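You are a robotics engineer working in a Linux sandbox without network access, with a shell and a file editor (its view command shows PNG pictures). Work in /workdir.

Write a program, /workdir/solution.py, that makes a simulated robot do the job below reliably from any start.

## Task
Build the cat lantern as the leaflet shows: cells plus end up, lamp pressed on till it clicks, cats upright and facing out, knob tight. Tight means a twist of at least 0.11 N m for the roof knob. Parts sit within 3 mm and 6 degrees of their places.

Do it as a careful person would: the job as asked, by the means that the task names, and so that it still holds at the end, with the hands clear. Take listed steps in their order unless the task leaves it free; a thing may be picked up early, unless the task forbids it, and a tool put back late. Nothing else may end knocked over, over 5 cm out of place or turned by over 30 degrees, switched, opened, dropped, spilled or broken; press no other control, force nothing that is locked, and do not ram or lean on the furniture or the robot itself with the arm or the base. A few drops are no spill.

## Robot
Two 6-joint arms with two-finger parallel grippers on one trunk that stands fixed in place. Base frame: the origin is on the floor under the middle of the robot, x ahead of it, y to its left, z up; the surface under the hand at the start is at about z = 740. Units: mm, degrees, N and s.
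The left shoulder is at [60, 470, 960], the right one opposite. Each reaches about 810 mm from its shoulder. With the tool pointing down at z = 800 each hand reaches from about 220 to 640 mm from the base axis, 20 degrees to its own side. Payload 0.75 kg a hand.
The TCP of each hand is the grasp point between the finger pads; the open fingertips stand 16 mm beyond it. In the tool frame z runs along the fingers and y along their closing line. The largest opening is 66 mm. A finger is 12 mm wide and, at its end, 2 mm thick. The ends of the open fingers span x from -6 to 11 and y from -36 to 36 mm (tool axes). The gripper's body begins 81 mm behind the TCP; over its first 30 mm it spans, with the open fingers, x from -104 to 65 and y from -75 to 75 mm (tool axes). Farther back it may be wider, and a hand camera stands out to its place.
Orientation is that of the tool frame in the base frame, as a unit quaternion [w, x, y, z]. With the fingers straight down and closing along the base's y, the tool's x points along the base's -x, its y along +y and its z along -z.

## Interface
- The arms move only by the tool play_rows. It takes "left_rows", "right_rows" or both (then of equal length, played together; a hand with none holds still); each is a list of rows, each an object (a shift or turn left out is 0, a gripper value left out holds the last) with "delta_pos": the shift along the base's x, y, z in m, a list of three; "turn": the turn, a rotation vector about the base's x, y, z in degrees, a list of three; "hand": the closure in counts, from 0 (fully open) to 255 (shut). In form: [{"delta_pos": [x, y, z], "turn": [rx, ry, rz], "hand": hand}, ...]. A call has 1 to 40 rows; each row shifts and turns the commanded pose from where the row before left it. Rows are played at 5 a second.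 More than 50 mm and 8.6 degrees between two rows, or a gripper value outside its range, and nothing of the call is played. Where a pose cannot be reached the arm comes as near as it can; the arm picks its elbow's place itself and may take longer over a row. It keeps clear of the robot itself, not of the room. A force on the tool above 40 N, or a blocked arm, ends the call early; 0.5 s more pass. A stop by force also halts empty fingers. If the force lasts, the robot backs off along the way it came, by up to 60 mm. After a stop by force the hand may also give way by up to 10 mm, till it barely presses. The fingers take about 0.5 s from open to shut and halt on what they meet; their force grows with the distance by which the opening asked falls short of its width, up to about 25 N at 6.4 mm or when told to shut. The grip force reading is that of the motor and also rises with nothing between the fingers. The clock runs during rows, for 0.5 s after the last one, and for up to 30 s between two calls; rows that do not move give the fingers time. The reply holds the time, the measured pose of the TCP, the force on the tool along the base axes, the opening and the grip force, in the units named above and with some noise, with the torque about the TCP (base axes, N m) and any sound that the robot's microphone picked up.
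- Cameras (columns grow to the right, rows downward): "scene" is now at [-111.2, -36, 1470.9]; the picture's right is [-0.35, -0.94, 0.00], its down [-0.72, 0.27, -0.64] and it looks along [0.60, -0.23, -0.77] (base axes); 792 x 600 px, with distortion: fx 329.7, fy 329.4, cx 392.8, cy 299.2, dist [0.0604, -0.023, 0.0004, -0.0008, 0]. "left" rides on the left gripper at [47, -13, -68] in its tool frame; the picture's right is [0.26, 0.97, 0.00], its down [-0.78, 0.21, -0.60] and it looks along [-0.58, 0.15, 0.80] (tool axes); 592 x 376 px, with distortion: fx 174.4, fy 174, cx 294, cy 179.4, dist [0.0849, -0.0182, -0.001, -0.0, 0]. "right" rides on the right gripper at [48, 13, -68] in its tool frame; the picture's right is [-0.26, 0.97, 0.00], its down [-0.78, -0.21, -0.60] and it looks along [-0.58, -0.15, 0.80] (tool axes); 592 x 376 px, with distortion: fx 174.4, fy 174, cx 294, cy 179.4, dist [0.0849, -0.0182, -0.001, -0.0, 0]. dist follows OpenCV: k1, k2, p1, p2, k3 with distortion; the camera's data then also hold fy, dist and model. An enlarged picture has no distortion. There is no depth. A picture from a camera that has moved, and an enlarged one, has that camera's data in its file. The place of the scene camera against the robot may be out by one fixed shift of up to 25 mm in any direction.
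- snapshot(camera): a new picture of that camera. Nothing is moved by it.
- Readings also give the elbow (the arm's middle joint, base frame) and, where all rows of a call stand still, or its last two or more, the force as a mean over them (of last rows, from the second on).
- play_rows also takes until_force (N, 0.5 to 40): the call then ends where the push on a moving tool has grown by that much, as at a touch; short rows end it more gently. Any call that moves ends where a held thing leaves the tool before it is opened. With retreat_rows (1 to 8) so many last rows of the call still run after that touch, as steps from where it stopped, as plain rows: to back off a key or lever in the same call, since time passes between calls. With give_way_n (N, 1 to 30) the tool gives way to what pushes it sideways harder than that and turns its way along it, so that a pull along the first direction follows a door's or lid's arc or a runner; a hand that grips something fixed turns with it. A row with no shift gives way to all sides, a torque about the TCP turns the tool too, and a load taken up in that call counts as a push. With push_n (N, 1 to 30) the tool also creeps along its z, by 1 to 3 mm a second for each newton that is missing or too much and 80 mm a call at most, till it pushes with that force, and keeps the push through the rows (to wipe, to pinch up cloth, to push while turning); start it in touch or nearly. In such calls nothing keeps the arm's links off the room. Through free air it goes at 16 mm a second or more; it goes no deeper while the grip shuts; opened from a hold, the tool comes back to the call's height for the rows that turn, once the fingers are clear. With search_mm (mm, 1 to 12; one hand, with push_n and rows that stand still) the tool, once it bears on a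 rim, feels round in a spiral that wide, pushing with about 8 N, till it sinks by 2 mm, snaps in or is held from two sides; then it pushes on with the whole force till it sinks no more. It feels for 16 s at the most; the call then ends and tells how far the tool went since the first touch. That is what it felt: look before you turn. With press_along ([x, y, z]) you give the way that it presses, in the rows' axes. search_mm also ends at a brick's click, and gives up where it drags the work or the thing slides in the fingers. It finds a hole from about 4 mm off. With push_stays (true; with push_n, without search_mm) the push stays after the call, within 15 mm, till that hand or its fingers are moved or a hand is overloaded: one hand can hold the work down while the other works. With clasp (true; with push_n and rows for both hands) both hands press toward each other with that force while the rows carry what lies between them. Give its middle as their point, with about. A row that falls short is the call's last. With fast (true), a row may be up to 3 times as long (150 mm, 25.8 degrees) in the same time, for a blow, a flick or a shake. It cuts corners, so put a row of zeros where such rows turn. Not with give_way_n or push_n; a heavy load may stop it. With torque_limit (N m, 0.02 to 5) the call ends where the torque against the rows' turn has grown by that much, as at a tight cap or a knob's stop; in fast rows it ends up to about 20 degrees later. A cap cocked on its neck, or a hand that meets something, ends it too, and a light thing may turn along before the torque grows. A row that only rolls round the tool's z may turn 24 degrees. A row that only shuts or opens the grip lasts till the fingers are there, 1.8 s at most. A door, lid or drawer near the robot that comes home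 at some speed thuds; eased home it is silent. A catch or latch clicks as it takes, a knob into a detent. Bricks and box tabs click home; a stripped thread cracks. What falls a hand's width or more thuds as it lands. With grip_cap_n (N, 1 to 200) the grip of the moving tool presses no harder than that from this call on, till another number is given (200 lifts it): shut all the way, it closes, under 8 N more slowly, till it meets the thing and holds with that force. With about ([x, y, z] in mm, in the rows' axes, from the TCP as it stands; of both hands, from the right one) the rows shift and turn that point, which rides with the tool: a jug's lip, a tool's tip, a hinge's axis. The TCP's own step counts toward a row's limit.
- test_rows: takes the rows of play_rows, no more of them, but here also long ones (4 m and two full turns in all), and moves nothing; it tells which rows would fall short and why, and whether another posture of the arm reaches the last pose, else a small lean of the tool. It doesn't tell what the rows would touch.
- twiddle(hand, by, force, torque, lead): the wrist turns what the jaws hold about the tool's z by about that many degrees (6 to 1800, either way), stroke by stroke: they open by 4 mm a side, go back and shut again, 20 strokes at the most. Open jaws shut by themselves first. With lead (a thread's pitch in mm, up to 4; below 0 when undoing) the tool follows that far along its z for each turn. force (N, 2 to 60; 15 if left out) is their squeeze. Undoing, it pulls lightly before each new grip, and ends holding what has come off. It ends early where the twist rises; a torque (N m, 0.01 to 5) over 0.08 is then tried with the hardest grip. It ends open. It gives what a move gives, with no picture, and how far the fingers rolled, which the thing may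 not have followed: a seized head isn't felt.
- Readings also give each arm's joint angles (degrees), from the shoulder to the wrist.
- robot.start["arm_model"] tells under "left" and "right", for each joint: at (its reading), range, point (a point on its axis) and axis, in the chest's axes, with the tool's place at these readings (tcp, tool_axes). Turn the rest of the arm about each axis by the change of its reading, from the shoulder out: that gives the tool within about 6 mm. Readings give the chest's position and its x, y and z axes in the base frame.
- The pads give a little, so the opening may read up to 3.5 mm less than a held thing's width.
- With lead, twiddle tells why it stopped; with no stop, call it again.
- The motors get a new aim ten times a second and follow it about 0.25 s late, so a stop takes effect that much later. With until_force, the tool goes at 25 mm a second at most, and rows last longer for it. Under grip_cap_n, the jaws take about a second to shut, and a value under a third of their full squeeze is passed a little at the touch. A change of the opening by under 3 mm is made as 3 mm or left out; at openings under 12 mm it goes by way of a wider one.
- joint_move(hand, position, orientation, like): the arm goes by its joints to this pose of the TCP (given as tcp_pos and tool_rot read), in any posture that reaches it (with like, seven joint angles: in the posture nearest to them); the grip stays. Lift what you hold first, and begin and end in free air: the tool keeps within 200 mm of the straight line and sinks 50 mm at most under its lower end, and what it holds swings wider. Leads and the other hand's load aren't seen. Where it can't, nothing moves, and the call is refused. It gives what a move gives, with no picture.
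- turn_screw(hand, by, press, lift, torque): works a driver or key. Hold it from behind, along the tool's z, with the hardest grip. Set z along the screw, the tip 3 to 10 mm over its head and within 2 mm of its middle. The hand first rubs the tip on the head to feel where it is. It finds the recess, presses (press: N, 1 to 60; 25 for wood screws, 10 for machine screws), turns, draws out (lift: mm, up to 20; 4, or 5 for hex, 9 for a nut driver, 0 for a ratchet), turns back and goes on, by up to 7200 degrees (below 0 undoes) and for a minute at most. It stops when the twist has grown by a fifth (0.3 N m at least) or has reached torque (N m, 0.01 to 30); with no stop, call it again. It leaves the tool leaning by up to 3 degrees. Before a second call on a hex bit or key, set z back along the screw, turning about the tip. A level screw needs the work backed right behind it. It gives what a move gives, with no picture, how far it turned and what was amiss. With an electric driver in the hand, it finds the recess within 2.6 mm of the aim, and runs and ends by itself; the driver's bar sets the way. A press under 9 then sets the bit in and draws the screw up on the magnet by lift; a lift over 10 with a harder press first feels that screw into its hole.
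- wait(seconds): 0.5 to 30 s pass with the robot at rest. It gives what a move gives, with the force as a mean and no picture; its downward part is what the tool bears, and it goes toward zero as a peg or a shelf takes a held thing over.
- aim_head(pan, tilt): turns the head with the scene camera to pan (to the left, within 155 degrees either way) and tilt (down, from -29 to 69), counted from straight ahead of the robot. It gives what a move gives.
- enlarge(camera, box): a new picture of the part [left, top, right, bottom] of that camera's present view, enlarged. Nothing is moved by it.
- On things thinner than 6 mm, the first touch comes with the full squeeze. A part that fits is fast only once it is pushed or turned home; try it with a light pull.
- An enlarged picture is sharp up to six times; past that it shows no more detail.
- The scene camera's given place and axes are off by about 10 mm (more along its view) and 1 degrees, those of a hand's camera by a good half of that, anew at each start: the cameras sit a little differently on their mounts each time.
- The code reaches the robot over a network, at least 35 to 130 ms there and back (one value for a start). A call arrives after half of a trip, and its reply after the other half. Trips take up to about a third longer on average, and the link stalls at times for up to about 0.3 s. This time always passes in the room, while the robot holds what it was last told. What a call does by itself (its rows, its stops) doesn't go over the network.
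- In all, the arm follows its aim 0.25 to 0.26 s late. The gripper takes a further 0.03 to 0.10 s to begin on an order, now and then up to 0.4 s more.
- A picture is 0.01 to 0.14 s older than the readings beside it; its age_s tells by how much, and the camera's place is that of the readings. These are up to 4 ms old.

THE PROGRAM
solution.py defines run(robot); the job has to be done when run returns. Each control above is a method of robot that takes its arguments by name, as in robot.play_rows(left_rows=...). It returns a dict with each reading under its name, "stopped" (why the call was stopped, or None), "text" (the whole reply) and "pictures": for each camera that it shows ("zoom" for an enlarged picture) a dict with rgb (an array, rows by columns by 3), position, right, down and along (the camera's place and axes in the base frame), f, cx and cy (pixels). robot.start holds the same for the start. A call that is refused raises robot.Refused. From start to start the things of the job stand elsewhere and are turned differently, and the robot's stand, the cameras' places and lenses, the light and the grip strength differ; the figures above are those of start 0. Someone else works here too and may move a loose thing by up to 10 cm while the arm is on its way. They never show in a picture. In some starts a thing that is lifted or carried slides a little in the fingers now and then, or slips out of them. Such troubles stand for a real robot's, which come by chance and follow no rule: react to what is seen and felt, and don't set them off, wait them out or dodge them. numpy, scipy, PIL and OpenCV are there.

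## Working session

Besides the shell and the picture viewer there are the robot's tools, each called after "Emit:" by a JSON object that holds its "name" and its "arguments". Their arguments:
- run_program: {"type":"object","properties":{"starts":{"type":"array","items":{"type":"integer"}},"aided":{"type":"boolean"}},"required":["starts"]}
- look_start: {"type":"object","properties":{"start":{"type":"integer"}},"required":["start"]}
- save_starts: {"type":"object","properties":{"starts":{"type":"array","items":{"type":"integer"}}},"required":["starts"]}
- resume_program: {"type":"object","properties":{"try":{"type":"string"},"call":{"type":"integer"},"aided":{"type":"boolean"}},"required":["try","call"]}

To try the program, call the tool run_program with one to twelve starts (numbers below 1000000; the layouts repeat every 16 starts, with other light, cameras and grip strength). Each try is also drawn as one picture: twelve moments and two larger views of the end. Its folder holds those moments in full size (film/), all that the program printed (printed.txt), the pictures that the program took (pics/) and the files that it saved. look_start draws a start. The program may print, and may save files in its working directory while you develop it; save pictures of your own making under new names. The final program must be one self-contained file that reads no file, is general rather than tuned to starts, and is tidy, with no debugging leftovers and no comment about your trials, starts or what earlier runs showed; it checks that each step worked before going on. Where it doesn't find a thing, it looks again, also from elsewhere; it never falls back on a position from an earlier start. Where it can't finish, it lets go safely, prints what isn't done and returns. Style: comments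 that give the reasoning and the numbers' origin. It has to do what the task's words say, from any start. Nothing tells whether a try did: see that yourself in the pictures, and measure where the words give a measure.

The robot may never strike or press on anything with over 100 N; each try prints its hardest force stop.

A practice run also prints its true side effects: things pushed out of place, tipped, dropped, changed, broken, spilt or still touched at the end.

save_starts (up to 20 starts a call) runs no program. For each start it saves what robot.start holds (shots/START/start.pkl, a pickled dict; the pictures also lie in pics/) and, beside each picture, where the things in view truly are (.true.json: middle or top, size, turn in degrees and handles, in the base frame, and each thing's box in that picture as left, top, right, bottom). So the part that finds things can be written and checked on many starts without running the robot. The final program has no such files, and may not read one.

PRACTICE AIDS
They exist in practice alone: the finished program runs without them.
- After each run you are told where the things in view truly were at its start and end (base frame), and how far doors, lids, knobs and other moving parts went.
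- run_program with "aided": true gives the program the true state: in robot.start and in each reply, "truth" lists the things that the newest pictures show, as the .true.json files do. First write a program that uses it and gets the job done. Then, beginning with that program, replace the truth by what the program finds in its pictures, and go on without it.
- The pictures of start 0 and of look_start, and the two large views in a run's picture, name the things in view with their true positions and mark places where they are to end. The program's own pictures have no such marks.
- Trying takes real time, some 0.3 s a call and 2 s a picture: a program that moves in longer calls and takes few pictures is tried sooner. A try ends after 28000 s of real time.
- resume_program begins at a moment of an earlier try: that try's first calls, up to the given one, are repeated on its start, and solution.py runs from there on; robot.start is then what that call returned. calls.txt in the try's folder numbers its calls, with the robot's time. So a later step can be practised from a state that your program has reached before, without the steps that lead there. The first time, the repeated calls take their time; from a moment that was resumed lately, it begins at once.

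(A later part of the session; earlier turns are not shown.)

```bash
cd /workdir && cat src/10_geometry.py src/52_parts.py src/45_hand.py
```

```text
import cv2
import numpy as np
from scipy.optimize import linear_sum_assignment
from scipy.spatial import cKDTree
from scipy.spatial.transform import Rotation

# ---------------------------------------------------------------- poses
# A pose is a 4x4 matrix in mm.  A small change of one is a 6-vector in its own
# axes: a shift in mm, then a turn in degrees.

X, Y, Z = np.eye(3)
RAD = np.pi / 180
norm = np.linalg.norm


def unit(v):
    return v / np.maximum(norm(v, axis=-1, keepdims=True), 1e-12)


def turn(vector):
    """The rotation matrix of a rotation vector in degrees."""
    return cv2.Rodrigues(np.asarray(vector, float) * RAD)[0]


def turn_of(R):
    return Rotation.from_matrix(R[:3, :3]).as_rotvec(degrees=True)


def pose(p=(0, 0, 0), R=np.eye(3)):
    """A pose from a place and axes, or a stack of poses from stacks of them."""
    T = np.zeros(np.broadcast_shapes(np.shape(p)[:-1], R.shape[:-2]) + (4, 4))
    T[..., :3, :3], T[..., :3, 3], T[..., 3, 3] = R, p, 1
    return T


def at(x=0, y=0, z=0, yaw=0):
    return pose((x, y, z), turn(Z * yaw))


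def inv(T):
    R = np.swapaxes(T[..., :3, :3], -1, -2)
    return pose(-(R @ T[..., :3, 3:])[..., 0], R)


def carry(T, points):
    return np.asarray(points, float) @ T[:3, :3].T + T[:3, 3]


def nudged(T, change):
    return T @ pose(change[:3], turn(change[3:]))


def change_of(A, B):
    """The change that nudges pose A into pose B."""
    D = inv(A) @ B
    return np.r_[D[:3, 3], turn_of(D)]


def shifted(T, shift):
    return pose(T[..., :3, 3] + shift, T[..., :3, :3])


def spread(shift, angle):
    """The covariance of a pose from its standard deviations in mm and degrees."""
    return np.diag(np.r_[np.ones(3) * shift, np.ones(3) * angle] ** 2)


def transfer(T):
    """The matrix that turns a change of a frame into that of a frame fixed to it at T."""
    A = np.zeros((6, 6))
    A[:3, :3] = A[3:, 3:] = T[:3, :3].T
    A[:3, 3:] = T[:3, :3].T @ np.cross(np.eye(3), T[:3, 3]).T * RAD
    return A


def heading(angle):
    return np.array([np.cos(angle * RAD), np.sin(angle * RAD), 0])


def bearing(v):
    return np.arctan2(v[1], v[0]) / RAD


def wrapped(angle, period=360):
    return (angle + period / 2) % period - period / 2


def angle_between(a, b):
    return np.arccos(np.clip((unit(a) * unit(b)).sum(-1), -1, 1)) / RAD


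# ---------------------------------------------------------------- shapes

class Shape:
    """A surface: triangles with their colours, and the edges that may show in a picture."""

    def __init__(self, triangles, colours, edges, normals, sharp):
        self.triangles, self.colours = triangles, colours
        self.edges, self.normals, self.sharp = edges, normals, sharp
        corners = triangles.reshape(-1, 3)
        self.low, self.high = corners.min(0), corners.max(0)
        self.middle = (self.low + self.high) / 2
        self.radius = norm(corners - self.middle, axis=1).max()

    def moved(self, T):
        return Shape(carry(T, self.triangles), self.colours, carry(T, self.edges),
                     self.normals @ T[:3, :3].T, self.sharp)

    def around(self, count, phase=0):
        return joined(*(self.moved(at(yaw=phase + k * 360 / count)) for k in range(count)))


def joined(*shapes):
    return Shape(*(np.concatenate([getattr(s, name) for s in shapes])
                   for name in ('triangles', 'colours', 'edges', 'normals', 'sharp')))


def loft(layers, colour):
    """The closed surface through outlines given as (corners, z).

    Corners run anticlockwise; layers go up the outside and down into any hollow.
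    colour is one RGB value, or one for each band from the bottom cap to the top cap.
    """
    rings = [np.c_[outline, np.full(len(outline), z)] for outline, z in layers]
    rings = np.array([rings[0] * 0 + rings[0].mean(0), *rings, rings[-1] * 0 + rings[-1].mean(0)])
    ahead = np.roll(rings, -1, axis=1)
    a, b, c, d = rings[:-1], ahead[:-1], ahead[1:], rings[1:]
    normal = unit(np.cross(c - a, d - b))
    paint = np.broadcast_to(np.reshape(colour, (-1, 1, 3)), a.shape).astype(float)
    triangles = np.concatenate([np.stack([a, b, c], 2)[1:], np.stack([a, c, d], 2)[:-1]])
    colours = np.concatenate([paint[1:], paint[:-1]])
    edges = np.concatenate([np.stack([a, b], 2)[1:], np.stack([a, d], 2)[1:-1]]).reshape(-1, 2, 3)
    normals = np.concatenate([np.stack([normal[:-1], normal[1:]], 2),
                              np.stack([np.roll(normal, 1, axis=1), normal], 2)[1:-1]]).reshape(-1, 2, 3)
    # Faces that meet at over 35 degrees, or differ in colour, show their edge from any side.
    sharp = (normals[:, 0] * normals[:, 1]).sum(1) < np.cos(35 * RAD)
    sharp[:paint[1:, :, 0].size] |= (paint[1:] != paint[:-1]).any(2).ravel()
    return Shape(triangles.reshape(-1, 3, 3), colours.reshape(-1, 3), edges, normals, sharp)


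def polygon(count, radius, phase=0):
    return radius * np.array([heading(phase + k * 360 / count)[:2] for k in range(count)])


def slab(x0, x1, y0, y1):
    return np.array([[x1, y1], [x0, y1], [x0, y0], [x1, y0]], float)


def rectangle(x, y):
    return slab(-x / 2, x / 2, -y / 2, y / 2)


def lathe(profile, colour, count=24, phase=0):
    return loft([(polygon(count, r, phase), z) for r, z in profile], colour)


def block(x, y, z0, z1, colour):
    return loft([(rectangle(x, y), z0), (rectangle(x, y), z1)], colour)
# ---------------------------------------------------------------- the kinds of parts

ALL_ROUND = [*range(-165, 181, 15), -7, 7]
FROM_ABOVE = [*range(-30, 31, 15), -7, 7]


def pinches(point, width, tilts, yaws=(0,), cost=0):
    """Grips at a point of a part: the tool's pose in the part's frame, the width and a cost.

    The fingers close along the part's y, turned by a yaw; at tilt 0 they come from above.
    """
    turns = np.array([about(2, yaw) @ about(1, 180 - tilt) for yaw in yaws for tilt in tilts])
    return [(G, width, cost) for G in pose(point - turns @ PINCH, turns)]


class Kind:
    """A shape, how often it repeats in a turn about its z, and the ways to lie and to be held.

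    From the height entry over its seat it may first touch the lantern; below caught it is surely
    guided, by parts of the kind bearer or else by the base.  It may be let go at any of the
    heights in drops.
    """

    def __init__(self, name, shape, folds, rests, grips, entry, caught, bearer=None, drops=(0,)):
        self.name, self.shape, self.folds = name, shape, folds
        self.entry, self.caught, self.bearer, self.drops = entry, caught, bearer, drops
        self.points = sprinkled(shape, 3)
        self.turns = pose(R=about(2, np.arange(folds) * 360 / folds))
        self.rests = [about(2, yaw) @ about(1, tilt) for tilt, yaws in rests for yaw in yaws]
        self.grips, self.widths, self.costs = (np.array(column) for column in zip(*grips))


class Part(Frame):
    def __init__(self, kind, T):
        super().__init__(T, shape=kind.shape)
        self.kind, self.points = kind, kind.points
        self.seat = self.width = None

    def middle(self):
        return carry(self.place(), self.shape.middle)


CELLS = Kind('cell', CELL, 24, [(0, [0]), (90, range(0, 360, 15))],
             [g for z in (41, 25, 10) for g in pinches(Z * z, 14, ALL_ROUND)], 18, 13)
LAMPS = Kind('lamp', LAMP, 24, [(0, [0]), (148, range(0, 360, 30))],
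             [g for tilt in FROM_ABOVE for g in pinches(Z * (15 + abs(tilt) / 16), 20, [tilt])]
             + pinches(Z * 6.3, 45.5, ALL_ROUND, cost=2), 8.1, 5)
DIFFUSERS = Kind('diffuser', DIFFUSER, 24, [(0, [0]), (180, [0]), (90, range(0, 360, 20))],
                 pinches(Z * 9, 27, ALL_ROUND), 11.3, 6, LAMPS)
POSTS = Kind('post', POST, 3, [(90, range(0, 360, 10))],
             [g for z in (74, 50, 26) for g in pinches(Z * z, 17, ALL_ROUND, range(0, 120, 15))], 11.2, 7)
PANELS = Kind('panel', PANEL, 1, [(90, range(0, 360, 10)), (-90, range(0, 360, 10))],
              [g for y, z in ((0, 61), (-12, 62), (12, 62), (-14, 44), (14, 44), (-14, 26), (14, 26))
               for g in pinches(Y * y + Z * z, 3, ALL_ROUND + [-52, -37, -22, 22, 37, 52], (90, -90), abs(y) / 30)], 80, 68, POSTS, (0, 8, 16))
FRAMES = Kind('top frame', FRAME, 6, [(0, range(0, 60, 5))],
              pinches(X * CORNER * np.cos(30 * RAD) + Z * 5.5, 10, FROM_ABOVE, (90, -90)), 6.9, 3, POSTS)
ROOFS = Kind('roof', ROOF, 6, [(0, range(0, 60, 5))], pinches(Z * 41.5, 27.7, FROM_ABOVE, [30]), 6.8, 3.5, FRAMES)
KNOBS = Kind('knob', KNOB, 24, [(0, [0]), (180, [0]), (90, range(0, 360, 20)), (68, range(0, 360, 20))],
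             pinches(Z * 17.5, 26.8, ALL_ROUND), 9, 7.5, ROOFS)

# The leaflet's steps: the parts' poses in the finished lantern.  A panel's cat is on its -x face.
STEPS = [(CELLS, [at(yaw=120 * k) @ at(CUP, 0, 8.5) for k in range(3)]),
         (LAMPS, [at(z=58.5)]),
         (DIFFUSERS, [at(z=67.4)]),
         (POSTS, [at(yaw=30 + 60 * k) @ at(CORNER, 0, 9.4) for k in range(6)]),
         (PANELS, [at(yaw=60 * k) @ at(CORNER * np.cos(30 * RAD), 0, SILL, 180) for k in range(6)]),
         (FRAMES, [at(z=93.4)]),
         (ROOFS, [at(z=94.6)]),
         (KNOBS, [at(z=141.6)])]


def kit_in_holders():
    """The parts that come in holders of their own.  The panels lean back in their racks' play."""
    return [Part(FRAMES, at(*FRAME_REST)), *(Part(POSTS, at(*p, 1, -90)) for p in POST_HOLDERS),
            *(Part(PANELS, pose((*p, 0.3), turn(Y * 2.3))) for p in PANEL_RACKS)]
# ---------------------------------------------------------------- an arm

SAG = np.array([0, 0.13, 0.17, 0.8, 0.8, 0.8])       # degrees that a joint gives per N m
PLAY = np.array([0.12, 0.14, 0.1, 0.18, 0.2, 0.17])  # degrees that friction leaves it behind its command,
DRAG = np.array([0, 0.09, 0.08, 0.1, 0.1, 0.1])      # and how many more per N m
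WOBBLE = spread(0.6, 0.18)                           # how far any move strays from its aim, by chance
WIDEST = 66.0
# What is unknown of an arm at first: the zeros of its joints, its shoulder's place against the
# board (as far as the scene camera is off) and its camera's place on the hand.
DOUBT = np.array([0.6, 0.6, 0.6, 2.5, 2.5, 2.5, 15, 15, 5, 0.3, 0.3, 1.5, 5, 5, 5, 0.6, 0.6, 0.6])
SCATTER = spread(0.4, 0.15)                          # what a calibrated arm is still off by


def quaternion_pose(position, q):
    return pose(position, Rotation.from_quat(np.roll(q, -1)).as_matrix())


def camera_pose(picture):
    axes = np.array([picture['right'], picture['down'], picture['along']]).T
    return pose(picture['position'], Rotation.from_matrix(axes).as_matrix())


class Arm:
    """An arm, its calibration against the board, and moves that allow for its soft joints."""

    def __init__(self, robot, side):
        self.robot, self.side = robot, side
        self.sign = 1 if side == 'left' else -1
        self.shoulder = at(60, 470 * self.sign, 960)
        self.stand = self.shoulder
        self.errors, self.doubt, self.sightings = np.zeros(18), np.diag(DOUBT ** 2), []
        self.local = np.eye(4)
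        self.cap, self.sounds, self.shunned = 200, [], []
        self.tool = Frame(np.eye(4))
        self.lens = inv(self.reading(robot.start)) @ camera_pose(robot.start['pictures'][side])
        self.camera = Frame(self.lens, parent=self.tool)
        self.fingers = [Frame(np.eye(4), parent=self.tool, shape=shape) for shape in FINGERS]
        self.forearm = Frame(np.eye(4), shape=LOWER_ARM)
        self.body = [*self.fingers, Frame(np.eye(4), parent=self.tool, shape=PALMS[side]), self.forearm]
        self.read(robot.start)
        # For each joint an offset and factors on its sag and its play; then how far off self.sent may be.
        self.habits = np.repeat([0.0, 1, 1], 6)
        self.habit_doubt = np.diag(np.repeat([0.04, 0.15, 0.2, 0], 6) ** 2)
        self.lose_track()

    def reading(self, reply):
        return quaternion_pose(reply[self.side + '_tcp_pos'], reply[self.side + '_tool_rot'])

    def read(self, reply):
        """Takes the readings.  Joint angles and tool pose are both rounded, so they are averaged."""
        q = np.delete(reply[self.side + '_joint angles'], 2) * np.array([-self.sign, 1, 1] * 2)
        q[5] *= -self.sign
        T, told = chain(q)[0], inv(self.shoulder) @ self.reading(reply)
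        J = leverage(q, T[:3, 3])
        miss = np.r_[told[:3, 3] - T[:3, 3], turn_of(told @ inv(T))]
        self.q = q + np.linalg.solve(J.T @ J + 2 * np.eye(6), J.T @ miss)
        self.width = reply[self.side + '_gripper_width']
        self.twist = -np.dot(reply[self.side + '_torque'], self.reading(reply)[:3, 2])
        self.sounds += [reply['heard']] if reply.get('heard') else []
        #dbg self.force = np.array(reply[self.side + '_ft_force'])
        self.update()

    def update(self):
        self.tool.T = self.tool_at(self.q)
        self.camera.T = nudged(self.lens, self.errors[12:])
        for finger, way in zip(self.fingers, (1, -1)):
            finger.T = at(y=way * self.width / 2)
        self.forearm.T = self.tool.T @ self.wrist(self.q)

    def wrist(self, q):
        """The forearm's end in the tool's frame."""
        q = q + self.errors[:6]
        return pose(-HAND * Z, about(2, -q[..., 5]) @ about(1, -q[..., 4]))

    def base(self):
        return self.local @ nudged(self.stand, self.errors[6:12])

    def tool_at(self, q):
        """Where the tool truly is, in the board's frame, at these joint readings."""
        return self.base() @ chain(q + self.errors[:6])[0]

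    def joints(self, T):
        return joints_for(inv(self.base()) @ T) - self.errors[:6]

    def camera_at(self, q):
        """The camera's pose at these readings, and how it changes with each of the errors."""
        T = chain(q + self.errors[:6])[0] @ nudged(self.lens, self.errors[12:])
        J = np.kron(np.eye(2), T[:3, :3].T) @ leverage(q + self.errors[:6], T[:3, 3])
        return nudged(self.stand, self.errors[6:12]) @ T, np.c_[J, transfer(T), np.eye(6)]

    def tool_doubt(self):
        J = transfer(inv(self.camera.T)) @ self.camera_at(self.q)[1]
        return J @ self.doubt @ J.T + SCATTER

    def calibrate(self):
        """Adds the tool's pose as just measured, and finds the errors that explain all such poses."""
        J = transfer(self.camera.T)
        self.sightings.append((self.q, self.camera.place(), np.linalg.inv(J @ (self.tool.cov + SCATTER) @ J.T)))
        for _ in range(3):
            information, pull = np.diag(DOUBT ** -2), -self.errors / DOUBT ** 2
            for q, seen, weight in self.sightings:
                T, J = self.camera_at(q)
                miss = change_of(T, seen)
                weight = weight / (1 + miss @ weight @ miss / 12)
                information, pull = information + J.T @ weight @ J, pull + J.T @ weight @ miss
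            self.doubt = np.linalg.inv(information)
            self.errors = self.errors + self.doubt @ pull
        self.local = np.eye(4)
        self.update()

    def shift(self, motion):
        """Carries all that is known of the arm's place along with a motion against the board."""
        self.stand, self.local = motion @ self.stand, np.eye(4)
        self.sightings = [(q, motion @ seen, weight) for q, seen, weight in self.sightings]
        self.update()

    def anchor(self, seen):
        """Makes the readings agree, in postures near this one, with the camera's pose as seen."""
        self.update()
        self.local = nudged(np.eye(4), change_of(np.eye(4), seen @ inv(self.camera.place()) @ self.local))
        self.update()

    def lag(self, q, way, push=0 * Z):
        """The matrix that gives, from the habits, how far each joint stays behind its command.

        way is the sign of each joint's motion, and push the force (N) that the tool is to exert.
        """
        load = weight_on_joints(q) + leverage(q, chain(q)[0][:3, 3])[:3].T @ push / -(1000 * RAD)
        return np.hstack([np.eye(6), np.diag(-SAG * load), np.diag(way * (PLAY + DRAG * np.abs(load)))])

    def lose_track(self):
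        """Guesses the commanded pose anew, after the robot has changed it by itself."""
        self.sent = chain(self.q + self.lag(self.q, 0) @ self.habits)[0]
        self.habit_doubt[18:], self.habit_doubt[:, 18:] = 0, 0
        self.habit_doubt[18:, 18:] = spread(8, 0.5)

    def learn(self, command, way):
        """A Kalman filter's step: the joints that were sliding at a move's end show their lag."""
        sliding = np.abs(way) > 0.9
        J = leverage(self.q, chain(self.q)[0][:3, 3])
        back = np.linalg.solve(J.T @ J + 0.01 * np.eye(6), J.T)
        H = np.hstack([self.lag(self.q, way), back])[sliding]
        miss = (command - self.q)[sliding] - H[:, :18] @ self.habits
        noise = (back @ WOBBLE @ back.T + 0.07 ** 2 * np.eye(6))[np.ix_(sliding, sliding)]
        self.habit_doubt[:6, :6] += 0.01 ** 2 * np.eye(6)
        surprise = miss @ np.linalg.solve(H @ self.habit_doubt @ H.T + noise, miss)
        #dbg if surprise>15: dbg('   surprise',self.side,surprise,miss,sliding*1)
        if surprise > 40:
            self.habit_doubt[18:, 18:] += spread(3, 0.3)
        gain = self.habit_doubt @ H.T @ np.linalg.inv(H @ self.habit_doubt @ H.T + noise)
        step = gain @ miss
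        self.habits += step[:18]
        self.sent = pose(self.sent[:3, 3] - step[18:21], turn(-step[21:]) @ self.sent[:3, :3])
        self.habit_doubt -= gain @ H @ self.habit_doubt

    def follow(self, path, free=True, push=0, **stops):
        """Moves through these joint readings, a row for each, and returns the last reply.

        Each joint is commanded ahead by its lag, and by its share of a downward push (N): a
        command that merely lay deeper would shove sideways too, as the joints are not equally
        stiff.  The last row takes push and play back, or the joints would creep on.  Only free
        moves are learned from.
        """
        path = np.array([self.q, *path])
        last, commands = len(path) - 1, []
        forces = np.minimum(np.arange(last + 1) / min(last, 3), 1)[:, None] * -Z * push
        aims = np.array([q + (self.lag(q, 0, f) - self.lag(q, 0)) @ self.habits for q, f in zip(path, forces)])
        for k in range(1, last + 1):
            way = np.clip((aims[min(k + 1, last)] - aims[max(k - 3, 0)]) / 0.05, -1, 1)
            commands.append(path[k] + self.lag(path[k], way, forces[k]) @ self.habits)
        rest = path[-1] + self.lag(path[-1], 0) @ self.habits
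        reply = self.send([chain(q)[0] for q in commands + commands[-1:] * 2 + [rest]], **stops)
        if free and not reply['stopped']:
            self.learn(commands[-1], way * ((self.q - path[max(last - 3, 0)]) * way > 0.05))
        return reply

    def send(self, poses, **stops):
        """Plays rows that take the commanded pose through these poses of the shoulder's frame."""
        rows = []
        for T in poses:
            shift, swing = T[:3, 3] - self.sent[:3, 3], turn_of(T @ inv(self.sent))
            count = int(max(norm(shift) / 49, norm(swing) / 8.5)) + 1
            rows += [{'delta_pos': (shift / count / 1000).tolist(), 'turn': (swing / count).tolist()}] * count
            self.sent = T
        for start in range(0, len(rows), 40):
            reply = self.robot.play_rows(**{self.side + '_rows': rows[start:start + 40]}, **stops)
            self.read(reply)
            if reply['stopped']:
                self.lose_track()
                break
        return reply

    def swing(self, stops):
        """Goes by the joints through these joint readings, nearly as fast as rows may."""
        path, q = [], self.q
        for goal in stops:
            probes = [chain(p)[0] for p in np.linspace(q, goal, 9)]
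            steps = np.array([change_of(a, b) for a, b in zip(probes, probes[1:])])
            count = int(8 * max(norm(steps[:, :3], axis=1).max() / 42, norm(steps[:, 3:], axis=1).max() / 8)) + 1
            path += list(np.linspace(q, goal, count + 1)[1:])
            q = goal
        # The last two rows are halved, so that the arm does not swing past its goal.
        before = ([self.q] + path)[-2]
        return self.follow(path[:-1] + [0.4 * before + 0.6 * q, 0.1 * before + 0.9 * q, q])

    def slide(self, T, pace=15, free=True, push=0):
        """Goes straight to a tool pose, by pace mm a row."""
        change = change_of(self.tool.T, T)
        count = int(max(norm(change[:3]) / pace, norm(change[3:]) / 4)) + 1
        shares = [*np.arange(1, count) / count, *[1 - 0.25 / count] * int(norm(change[:3]) > 6), 1]
        return self.follow([self.joints(nudged(self.tool.T, change * share)) for share in shares], free, push)

    def grip(self, width, most=200):
        """Sets the opening; 0 shuts the fingers, with their full force or with so many newtons at most."""
        counts = int(np.clip(round(255 * (1 - width / WIDEST)), 0, 255))
        cap, self.cap = {'grip_cap_n': most} if most != self.cap else {}, most
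        self.read(self.robot.play_rows(**{self.side + '_rows': [{'hand': counts}]}, **cap))
```

```bash
cd /workdir && cat src/60_bench.py src/50_room.py src/40_arm.py
```

```text
# ---------------------------------------------------------------- looking and moving at the bench

class Trouble(Exception):
    """A step did not work."""


UPRIGHT = pose(R=turn(Y * 180))                  # the tool pointing straight down


def pointing(azimuth, tilt, roll=0):
    """The tool's axes when it leans out by tilt toward azimuth, rolled about its own z."""
    return about(2, azimuth) @ about(1, 180 - tilt) @ about(2, roll)


def around(point, size):
    """The corners of a box that reaches so far from a point."""
    return point + (np.indices((2, 2, 2)).reshape(3, -1).T * 2 - 1) * np.array(size)


class Bench:
    """The robot, the board before it and the things that are known to be there."""

    def __init__(self, robot):
        self.robot = robot
        self.arms = [Arm(robot, 'right'), Arm(robot, 'left')]
        self.eye = Frame(np.eye(4))
        self.deck = Frame(np.eye(4), shape=DECK)
        self.board, self.base = Frame(at(), shape=BOARD), Frame(at(), shape=BASE)
        self.leaflet = Frame(at(*LEAFLET_REST), shape=WEDGE)
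        self.parts, self.surveyed = kit_in_holders(), False

    def other(self, arm):
        return self.arms[arm is self.arms[0]]

    def solids(self):
        return [self.board, self.base, self.deck, *self.parts, *self.arms[0].body, *self.arms[1].body]

    def room(self, without=(), besides=()):
        things = [p for p in self.parts if p.parent is None and p not in without]
        return Room([self.board, self.base, self.deck, self.leaflet, *things, *besides])

    def look(self, arm, points=None, most=6):
        """A picture from an arm's camera, or the scene camera, enlarged on these points."""
        name, camera = (arm.side, arm.camera) if arm else ('scene', self.eye)
        lens = self.robot.start['pictures'][name]
        size = np.array(lens['rgb'].shape[1::-1])
        middle, half = size / 2, size / 2
        if points is not None:
            seen = carry(inv(camera.place()), points)
            flat = np.clip(seen[:, :2] / np.maximum(seen[:, 2:], 1), -2, 2)
            pixels = flat * (1 + lens['dist'][0] * (flat ** 2).sum(1, keepdims=True)) * lens['f']
            pixels = np.clip(pixels + [lens['cx'], lens['cy']], 0, size)
            half = half * np.clip(((np.ptp(pixels, axis=0) + 12) / size).max(), 1 / most, 1)
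            middle = np.clip((pixels.min(0) + pixels.max(0)) / 2, half, size - half)
        reply = self.robot.enlarge(camera=name, box=np.round(np.r_[middle - half, middle + half]).astype(int).tolist())
        return View(reply['pictures']['zoom'], camera)

    def rest_joints(self, arm):
        """Beside the board's end and high over it, where the arm hides nothing from the scene camera."""
        return joints_for(pose((235, 20 * arm.sign, 110), pointing(0, 10)))

    def rest(self, arm):
        if np.abs(arm.q - self.rest_joints(arm)).max() > 3:
            self.travel(arm, self.rest_joints(arm))

    def passable(self, arm, path, room, crowd):
        """Whether the arm and what it holds keep clear along these joint readings."""
        poses = np.array([arm.tool_at(q) for q in path])
        tips, roots, palm = hand_points(arm.side, arm.width)
        load = [carry(p.T, p.points) for p in self.parts if p.parent is arm.tool]
        forearms = np.array([T @ arm.wrist(q) for T, q in zip(poses, path)])
        bodies = [(poses, np.concatenate([tips[::3], roots, *load]), 4), (poses, palm, 6), (forearms, FOREARM_POINTS, 10)]
        # Fast rows cut corners, so away from its ends the path needs a wider berth.
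        gone = norm(poses[:, None, :3, 3] - poses[[0, -1], :3, 3], axis=2).min(1)
        for frames, points, margin in bodies:
            if not (room.clear(frames[1:], points, margin).all() and room.clear(frames[gone > 45], points, 18).all()):
                return False
            placed = points[::3] @ frames[:, :3, :3].transpose(0, 2, 1) + frames[:, None, :3, 3]
            gaps = crowd.query(placed, distance_upper_bound=41)[0].min(1)
            if (gaps < np.clip(gone * 0.6, 10, 40))[1:].any():
                return False
        return True

    def travel(self, arm, goal):
        """Takes an arm to these joint readings: straight if it can, else over the things or round them."""
        room, other = self.room(), self.other(arm)
        crowd = cKDTree(np.concatenate(
            [carry(other.tool.T, np.concatenate(hand_points(other.side, other.width))),
             carry(other.forearm.T, FOREARM_POINTS),
             *(carry(p.place(), p.points) for p in self.parts if p.parent is other.tool)]))

        def moved(q, rise, back):
            T = arm.tool_at(q)
            for inward in range(0, 200, 15):
                near = arm.joints(shifted(T, Z * rise - T[:3, 2] * back - inward * heading(q[0])))
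                if near[2] > LOWEST[2]:
                    break
            return np.clip(near, LOWEST, HIGHEST)

        routes = [[goal]]
        for rise, back in ((50, 0), (0, 70), (100, 0), (50, 120), (160, 0)):
            first, last = moved(arm.q, rise, back), moved(goal, rise, back)
            routes += [[first, goal], [last, goal], [first, last, goal]]
        routes += [[first, self.rest_joints(arm), last, goal] for first, last, _ in routes[3::3]]
        for stops in routes:
            legs = zip([arm.q] + stops, stops)
            path = np.concatenate([np.linspace(a, b, int(np.abs((b - a) * [9, 9, 7, 4, 4, 2]).max() / 14) + 2) for a, b in legs])
            if self.passable(arm, path, room, crowd):
                #dbg dbg('travel',arm.side,len(stops),goal)
                if arm.swing(stops)['stopped']:
                    raise Trouble(f'the {arm.side} arm met something on its way')
                return
        raise Trouble(f'no clear way for the {arm.side} arm')

    def find_board(self):
        """Clears the view, and finds the board with the scene camera."""
        for arm in self.arms:
            arm.swing([self.rest_joints(arm)])
        self.robot.aim_head(pan=0, tilt=50)
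        for _ in range(3):
            picture = self.robot.enlarge(camera='scene', box=[132, 90, 660, 490])['pictures']['zoom']
            # The search spans 220 mm round the middle of both arms' reach, over a table 740 mm high.
            self.eye.T = at(-430, 60, TABLE_Z - 740) @ camera_pose(picture)
            things = [self.board, self.base, *self.parts]
            if register(View(picture, self.eye), self.eye, things, [], 220) > 0.45:
                break
        else:
            raise Trouble('the board with the kit is not in view')
        self.find_leaflet(View(picture, self.eye))
        self.deck.T = self.eye.T @ inv(camera_pose(picture))
        self.deck.T = at(*self.deck.T[:2, 3], TABLE_Z - 740, bearing(self.deck.T[:, 0]))
        for arm in self.arms:
            arm.stand = self.deck.T @ arm.shoulder
            arm.update()

    def find_leaflet(self, view):
        """Puts the leaflet in place of the wedge that has stood for it."""
        tries = [Frame(at(*LEAFLET_REST) @ at(y=y), spread((20, 25, 0.3), (0.1, 0.5, 6)), shape=LEAFLET) for y in (-60, 0, 60)]
        fits = [fit([view], [leaflet], [leaflet], self.parts)[0] for leaflet in tries]
        #dbg dbg('leaflet',fits,tries[np.argmax(fits)].T[:3,3])
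        if max(fits) > 0.75:
            self.leaflet = tries[np.argmax(fits)]

    def calibrate(self, arm):
        """Looks at the board with the wrist in several postures."""
        things = [self.board, self.base, *self.parts]
        aim = np.array([10, 190, 20] if arm.sign > 0 else [0, -40, 10])
        outward = bearing(aim - arm.stand[:3, 3])
        for aside, tilt, roll in ((0, 25, 0), (0, 45, 75), (50, 40, -20), (-45, 35, 10), (0, 15, -80), (0, 55, -10)):
            R = pointing(outward + aside * arm.sign, tilt, roll)
            poses = np.array([pose(aim - R[:, 2] * far, R) for far in range(150, 330, 15)])
            good = (room_in_joints(arm.joints(poses)) > 0) & self.room().takes_hand(poses, arm.side, WIDEST, (60, 60, 60))
            if not good.any():
                continue
            self.travel(arm, arm.joints(poses[good][0]))
            view = self.look(arm, around(aim, (110, 110, 20)), most=1.6)
            if arm.sightings:
                arm.tool.cov = arm.tool_doubt()
                agree, _, (arm.tool.cov,) = fit([view], things, [arm.tool], self.solids())
            else:
                agree = register(view, arm.tool, things, arm.body, 100)
            #dbg dbg('cal',arm.side,agree,change_of(arm.tool_at(arm.q),arm.tool.T)); keep(view,things,self.solids(),'cal')
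            if agree > 0.45:
                arm.calibrate()
            arm.update()
        if len(arm.sightings) < 4:
            raise Trouble(f'the {arm.side} camera does not make out the board')
        self.deck.T = arm.base() @ inv(arm.shoulder)

    def vantage(self, arm, point, eyes):
        """Joint readings that put an arm's camera at one of these places, with the point in plain view."""
        outward = bearing(point - arm.stand[:3, 3])
        turns = np.array([pointing(outward + aside, tilt, roll) for aside in (0, -40, 40, -90, 90)
                          for tilt in range(0, 80, 15) for roll in range(-150, 151, 30)])
        poses = np.tile(np.eye(4), (len(eyes), len(turns), 1, 1))
        poses[..., :3, :3] = turns
        poses[..., :3, 3] = np.array(eyes)[:, None] - turns @ arm.camera.T[:3, 3]
        poses = poses.reshape(-1, 4, 4)
        # The fingers fill the picture's lower part, so the point should show well above its middle.
        lenses = poses @ arm.camera.T
        seen = unit(((point - lenses[:, :3, 3])[:, None] @ lenses[:, :3, :3])[:, 0])
        aslant = np.arccos(seen @ unit(np.array([0, -0.42, 1]))) / RAD
        q = arm.joints(poses)
        cost = aslant + 0.1 * np.abs(q - arm.q).max(1) + 10 * (np.arange(len(poses)) // len(turns))
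        good = np.flatnonzero((aslant < 20) & (room_in_joints(q) > 0))
        good = good[self.room().takes_hand(poses[good], arm.side, arm.width, (25, 25, 25))]
        return q[good[np.argmin(cost[good])]] if len(good) else None

    def covers(self):
        return [self.deck, *self.arms[0].body, *self.arms[1].body]

    def known(self):
        return [self.board, self.base, *self.parts] + [self.leaflet] * (self.leaflet.shape is LEAFLET)

    def locate_tool(self, arm, view):
        """Finds an arm's pose from the known things in a view of its camera, and learns from it."""
        arm.tool.cov = arm.tool_doubt() + SCATTER
        things = [self.board, self.base, *(p for p in self.parts if p.parent is None)]
        agree, count, (cov,) = fit([view], things, [arm.tool], self.solids())
        #dbg dbg('  tool',arm.side,agree,count,change_of(arm.tool_at(arm.q),arm.tool.T))
        if agree < 0.45 or count < 150:
            arm.update()
            return
        seen, arm.tool.cov = arm.camera.place(), cov
        arm.calibrate()
        arm.anchor(seen)

    def follow_board(self):
        """The board slides under a sideways push of some newtons; then all else moves against it."""
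        view = self.look(None, around(0 * Z, (BOARD_X, BOARD_Y, 0)))
        room = Frame(np.eye(4))
        view.camera = Frame(self.eye.T, parent=room)
        for shift in (1.5, 12):
            room.T, room.cov = np.eye(4), spread((shift, shift, 0.02), (0.002, 0.002, shift / 6))
            agree = fit([view], [self.board, self.base], [room], self.solids())[0]
            if agree > 0.5:
                break
        moved = norm(change_of(np.eye(4), room.T) * [1, 1, 0, 0, 0, BOARD_Y * RAD])
        #dbg if moved>.3 or agree<.6: dbg('  board',agree,change_of(np.eye(4), room.T))
        if agree > 0.5 and moved > 0.7:
            for arm in self.arms:
                arm.shift(room.T)
            beside = [p for p in self.parts if p.parent is None and (np.abs(p.middle()[:2]) > [BOARD_X, BOARD_Y]).any()]
            for thing in [self.eye, self.deck, self.leaflet, *beside]:
                thing.T = room.T @ thing.T

    def overview(self):
        """Enlarged pictures of the whole table from the scene camera, whose pose they refine."""
        for arm in self.arms:
            self.rest(arm)
        if self.surveyed:
            self.follow_board()
        self.surveyed = True
        views = [self.look(None, around((x, y, 0), (120, 165, 0))).freeze(self.covers())
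                 for x in (-125, 85) for y in (-330, 0, 330)]
        for _ in range(2):
            self.eye.cov = transfer(self.eye.T) @ spread(1.5, 0.5) @ transfer(self.eye.T).T
            fit(views, [self.board, self.base, *self.parts], [self.eye], [], wide=False)
        return views

    def close_views(self, points):
        """Views from above these points of the table, each taken by the nearer arm."""
        views = []
        for arm in self.arms:
            for point in (np.array([x, y, 10]) for x, y in points if (y > 50) == (arm.sign > 0)):
                home = unit((arm.stand[:3, 3] - point) * [1, 1, 0])
                q = self.vantage(arm, point, [point + Z * 220 + home * k for k in (0, 50, 100, 160)])
                if q is not None:
                    self.travel(arm, q)
                    view = self.look(arm, around(point, (125, 125, 20)), most=3)
                    self.locate_tool(arm, view)
                    views.append(view.freeze(self.covers()))
            self.rest(arm)
        return views

    def search(self, wanted, near=None):
        """Finds parts of the wanted kinds, looking first round the point near, if one is given."""
        points = [(x, y) for x, ys in ((-150, (-300, -70, 140, 350)), (90, (-300, -70, 140, 300, 420))) for y in ys]
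        batches = [points]
        if near is not None:
            points.sort(key=lambda point: norm(point - near[:2]))
            batches = [points[:2], points[2:]]
        wanted, views = list(wanted), []

        def take(searched, least):
            for part in identify(wanted, searched, views, self.known(), least) if wanted else []:
                #dbg dbg('found',part.kind.name,part.rating,part.middle(),angle_between(part.T[:3,2],Z))
                wanted.remove(part.kind)
                self.parts.append(part)

        tiles = self.overview()
        for batch in batches:
            close = self.close_views(batch) if wanted else []
            views += [note_light(view, self.board, self.known()) for view in close + tiles * (not views)]
            for searched in [tiles] + [[view] for view in close]:
                take(searched, 0.5)
        take(views, 0.42)
        if wanted:
            raise Trouble(f'a {wanted[0].name} is nowhere to be seen')

    def measure(self, arm, part, bearers=(), focus=None):
        """Measures a part against an arm's tool, within its covariance; returns the share of it that agrees.

        The hand's camera gives the finest measure across its view, and the scene camera adds the depth.
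        """
        self.follow_board()
        points = carry(part.place(), part.points[::5])
        wide = self.look(arm, around(part.middle(), 110), most=1.6)
        self.locate_tool(arm, wide)
        views = [self.look(arm, np.r_[points, around(part.middle(), 20)], most=5), self.look(None, points)]
        if focus is not None:
            views.append(self.look(arm, focus, most=5))
        solids, first = self.solids(), part.T
        fit(views, [part], [part], solids)
        for bearer in bearers:
            fit(views, [bearer], [bearer], solids)
        arm.tool.cov = SCATTER
        things = [self.board, self.base, part, *bearers]
        fit(views + [wide], things, [arm.tool, part, *bearers], solids, wide=False)
        arm.anchor(arm.camera.place())
        agree = np.concatenate([Outline(view, [part], solids).agreement() for view in views])
        #dbg dbg('  measure',part.kind.name,[(round(float(a.mean()),2),len(a)) for a in (Outline(v,[part],solids).agreement() for v in views) if len(a)],change_of(first,part.T))
        #dbg for v in views: keep(v,things,solids,part.kind.name)
        return agree.sum() / (len(agree) + 20)
# ---------------------------------------------------------------- keeping clear

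def sprinkled(shape, gap):
    """Points all over a shape, about gap mm apart."""
    points = []
    for a, b, c in shape.triangles:
        steps = np.linspace(0, 1, int(2 * max(norm(b - a), norm(c - a), norm(c - b)) / gap) + 2)
        u, v = (w[np.add.outer(steps, steps) < 1.001, None] for w in np.meshgrid(steps, steps))
        points.append(a + u * (b - a) + v * (c - a))
    points = np.concatenate([shape.triangles.reshape(-1, 3), *points])
    return points[np.unique(np.floor(points / gap), axis=0, return_index=True)[1]]


TIP_POINTS = sprinkled(FINGERS[0], 3)
TIP_POINTS = TIP_POINTS[TIP_POINTS[:, 2] > -16]
ROOT_POINTS = sprinkled(FINGERS[0], 8)
ROOT_POINTS = ROOT_POINTS[ROOT_POINTS[:, 2] < -14]
PALM_POINTS = {side: sprinkled(shape, 12) for side, shape in PALMS.items()}
FOREARM_POINTS = sprinkled(LOWER_ARM, 22)


def hand_points(side, width):
    """Points on the fingers' ends, on their roots and on the rest of the hand."""
    pairs = [np.r_[p + Y * width / 2, p * [1, -1, 1] - Y * width / 2] for p in (TIP_POINTS, ROOT_POINTS)]
    return [*pairs, PALM_POINTS[side]]


class Room:
    """The height of what stands on the table, on a millimetre grid in the board's frame."""

    CORNER, SIZE = np.array([-480, -760]), (900, 1520)

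    def __init__(self, things):
        heights = np.full(self.SIZE[::-1], TABLE_Z, np.float32)
        triangles = np.concatenate([carry(t.place(), t.shape.triangles) for t in things])
        triangles = triangles[np.cross(triangles[:, 1] - triangles[:, 0], triangles[:, 2] - triangles[:, 0])[:, 2] > 1e-6]
        spots = np.round((triangles[..., :2] - self.CORNER) * 16).astype(np.int32)
        tops = triangles[..., 2].max(1)
        for k in np.argsort(tops):
            cv2.fillConvexPoly(heights, spots[k], float(tops[k]), cv2.LINE_8, 4)
        self.grown = {0: heights}

    def height(self, points, margin=0):
        """The greatest height within margin mm of each point."""
        if margin not in self.grown:
            less = max(m for m in self.grown if m < margin)
            disc = cv2.getStructuringElement(cv2.MORPH_ELLIPSE, (2 * (margin - less) + 1,) * 2)
            self.grown[margin] = cv2.dilate(self.grown[less], disc)
        u, v = (np.clip((points[..., k] - self.CORNER[k] + 0.5).astype(np.int32), 0, self.SIZE[k] - 1) for k in (0, 1))
        return self.grown[margin][v, u]

    def clear(self, poses, points, margin):
        """For each pose, whether these points of its frame stay margin mm beside everything, or half that over it."""
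        poses = poses.astype(np.float32)
        placed = np.float32(points) @ poses[:, :3, :3].transpose(0, 2, 1) + poses[:, None, :3, 3]
        return (placed[..., 2] > self.height(placed, margin) + margin / 2).all(1)

    def takes_hand(self, poses, side, width, margins):
        """For each tool pose, whether the fingers' ends, their roots and the palm keep their margins."""
        good = np.ones(len(poses), bool)
        for points, margin in zip(hand_points(side, width), margins):
            good[good] = self.clear(poses[good], points, margin)
        return good
# ---------------------------------------------------------------- kinematics
# Lengths as in robot.start["arm_model"].  Joints: waist, shoulder, elbow, forearm roll, wrist
# pitch, wrist roll.  The limits keep some degrees from the joints' ends, from a straight elbow
# (11 degrees) and from a straight wrist, where the robot's own solver might change posture.

UPPER_ARM, FOREARM, HAND = np.array([59.55, 0, 300]), 300, 199.744
LOWEST = np.array([-120, -60, 20, -160, 10, -168])
HIGHEST = np.array([120, 66, 160, 160, 120, 168])


def about(axis, angle):
    """Rotation matrices about the coordinate axis 0, 1 or 2, for any number of angles."""
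    c, s = np.cos(np.asarray(angle) * RAD), np.sin(np.asarray(angle) * RAD)
    R = np.zeros(c.shape + (3, 3))
    i, j = (axis + 1) % 3, (axis + 2) % 3
    R[..., axis, axis], R[..., i, i], R[..., j, j], R[..., i, j], R[..., j, i] = 1, c, c, -s, s
    return R


def chain(q):
    """The tool's pose in the shoulder's frame, and a point and the axis of each joint."""
    R = [about(2, q[0])]
    for axis, angle in zip((1, 1, 2, 1, 2), q[1:]):
        R.append(R[-1] @ about(axis, angle))
    elbow = R[1] @ UPPER_ARM
    wrist = elbow + R[2][:, 2] * FOREARM
    points = np.array([0 * Z, 0 * Z, elbow, wrist, wrist, wrist])
    axes = np.array([r[:, k] for r, k in zip(R, (2, 1, 1, 2, 1, 2))])
    return pose(wrist + R[5][:, 2] * HAND, R[5]), points, axes


def leverage(q, point):
    """How a point on the tool shifts (mm) and turns (degrees) with a degree of each joint: 6 x 6."""
    _, points, axes = chain(q)
    return np.c_[np.cross(axes, point - points) * RAD, axes].T


def joints_for(T):
    """The joints, elbow up, that give these tool poses; a straight elbow where out of reach."""
    wrist = T[..., :3, 3] - T[..., :3, 2] * HAND
    upper, crank = norm(UPPER_ARM), np.arctan2(UPPER_ARM[0], UPPER_ARM[2])
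    bend = np.arccos(np.clip(((wrist ** 2).sum(-1) - upper ** 2 - FOREARM ** 2) / (2 * upper * FOREARM), -1, 1))
    lean = (np.arctan2(norm(wrist[..., :2], axis=-1), wrist[..., 2])
            - np.arctan2(FOREARM * np.sin(bend), upper + FOREARM * np.cos(bend)))
    waist = np.arctan2(wrist[..., 1], wrist[..., 0])
    M = np.swapaxes(about(2, waist / RAD) @ about(1, (lean + bend) / RAD), -1, -2) @ T[..., :3, :3]
    return np.stack([waist, lean - crank, bend + crank, np.arctan2(M[..., 1, 2], M[..., 0, 2]),
                     np.arccos(np.clip(M[..., 2, 2], -1, 1)), np.arctan2(M[..., 2, 1], -M[..., 2, 0])], -1) / RAD


def room_in_joints(q):
    return np.minimum(q - LOWEST, HIGHEST - q).min(-1)


def weight_on_joints(q):
    """The torques (N m) of the arm's own weight, from the masses of a ViperX 300's links."""
    T, points, axes = chain(q)
    elbow, wrist = points[2:4]
    masses = ((1, 0.79, 0.68 * elbow), (2, 0.32, elbow + 0.35 * (wrist - elbow)),
              (3, 0.41, elbow + 0.84 * (wrist - elbow)), (4, 0.115, wrist + 45 * T[:3, 2]),
              (5, 0.6, wrist + 120 * T[:3, 2] - 12 * T[:3, 0]))
    return sum(kg * 0.00981 * (np.cross(Z, middle - points) * axes).sum(1) * (np.arange(6) <= link)
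               for link, kg, middle in masses)
```

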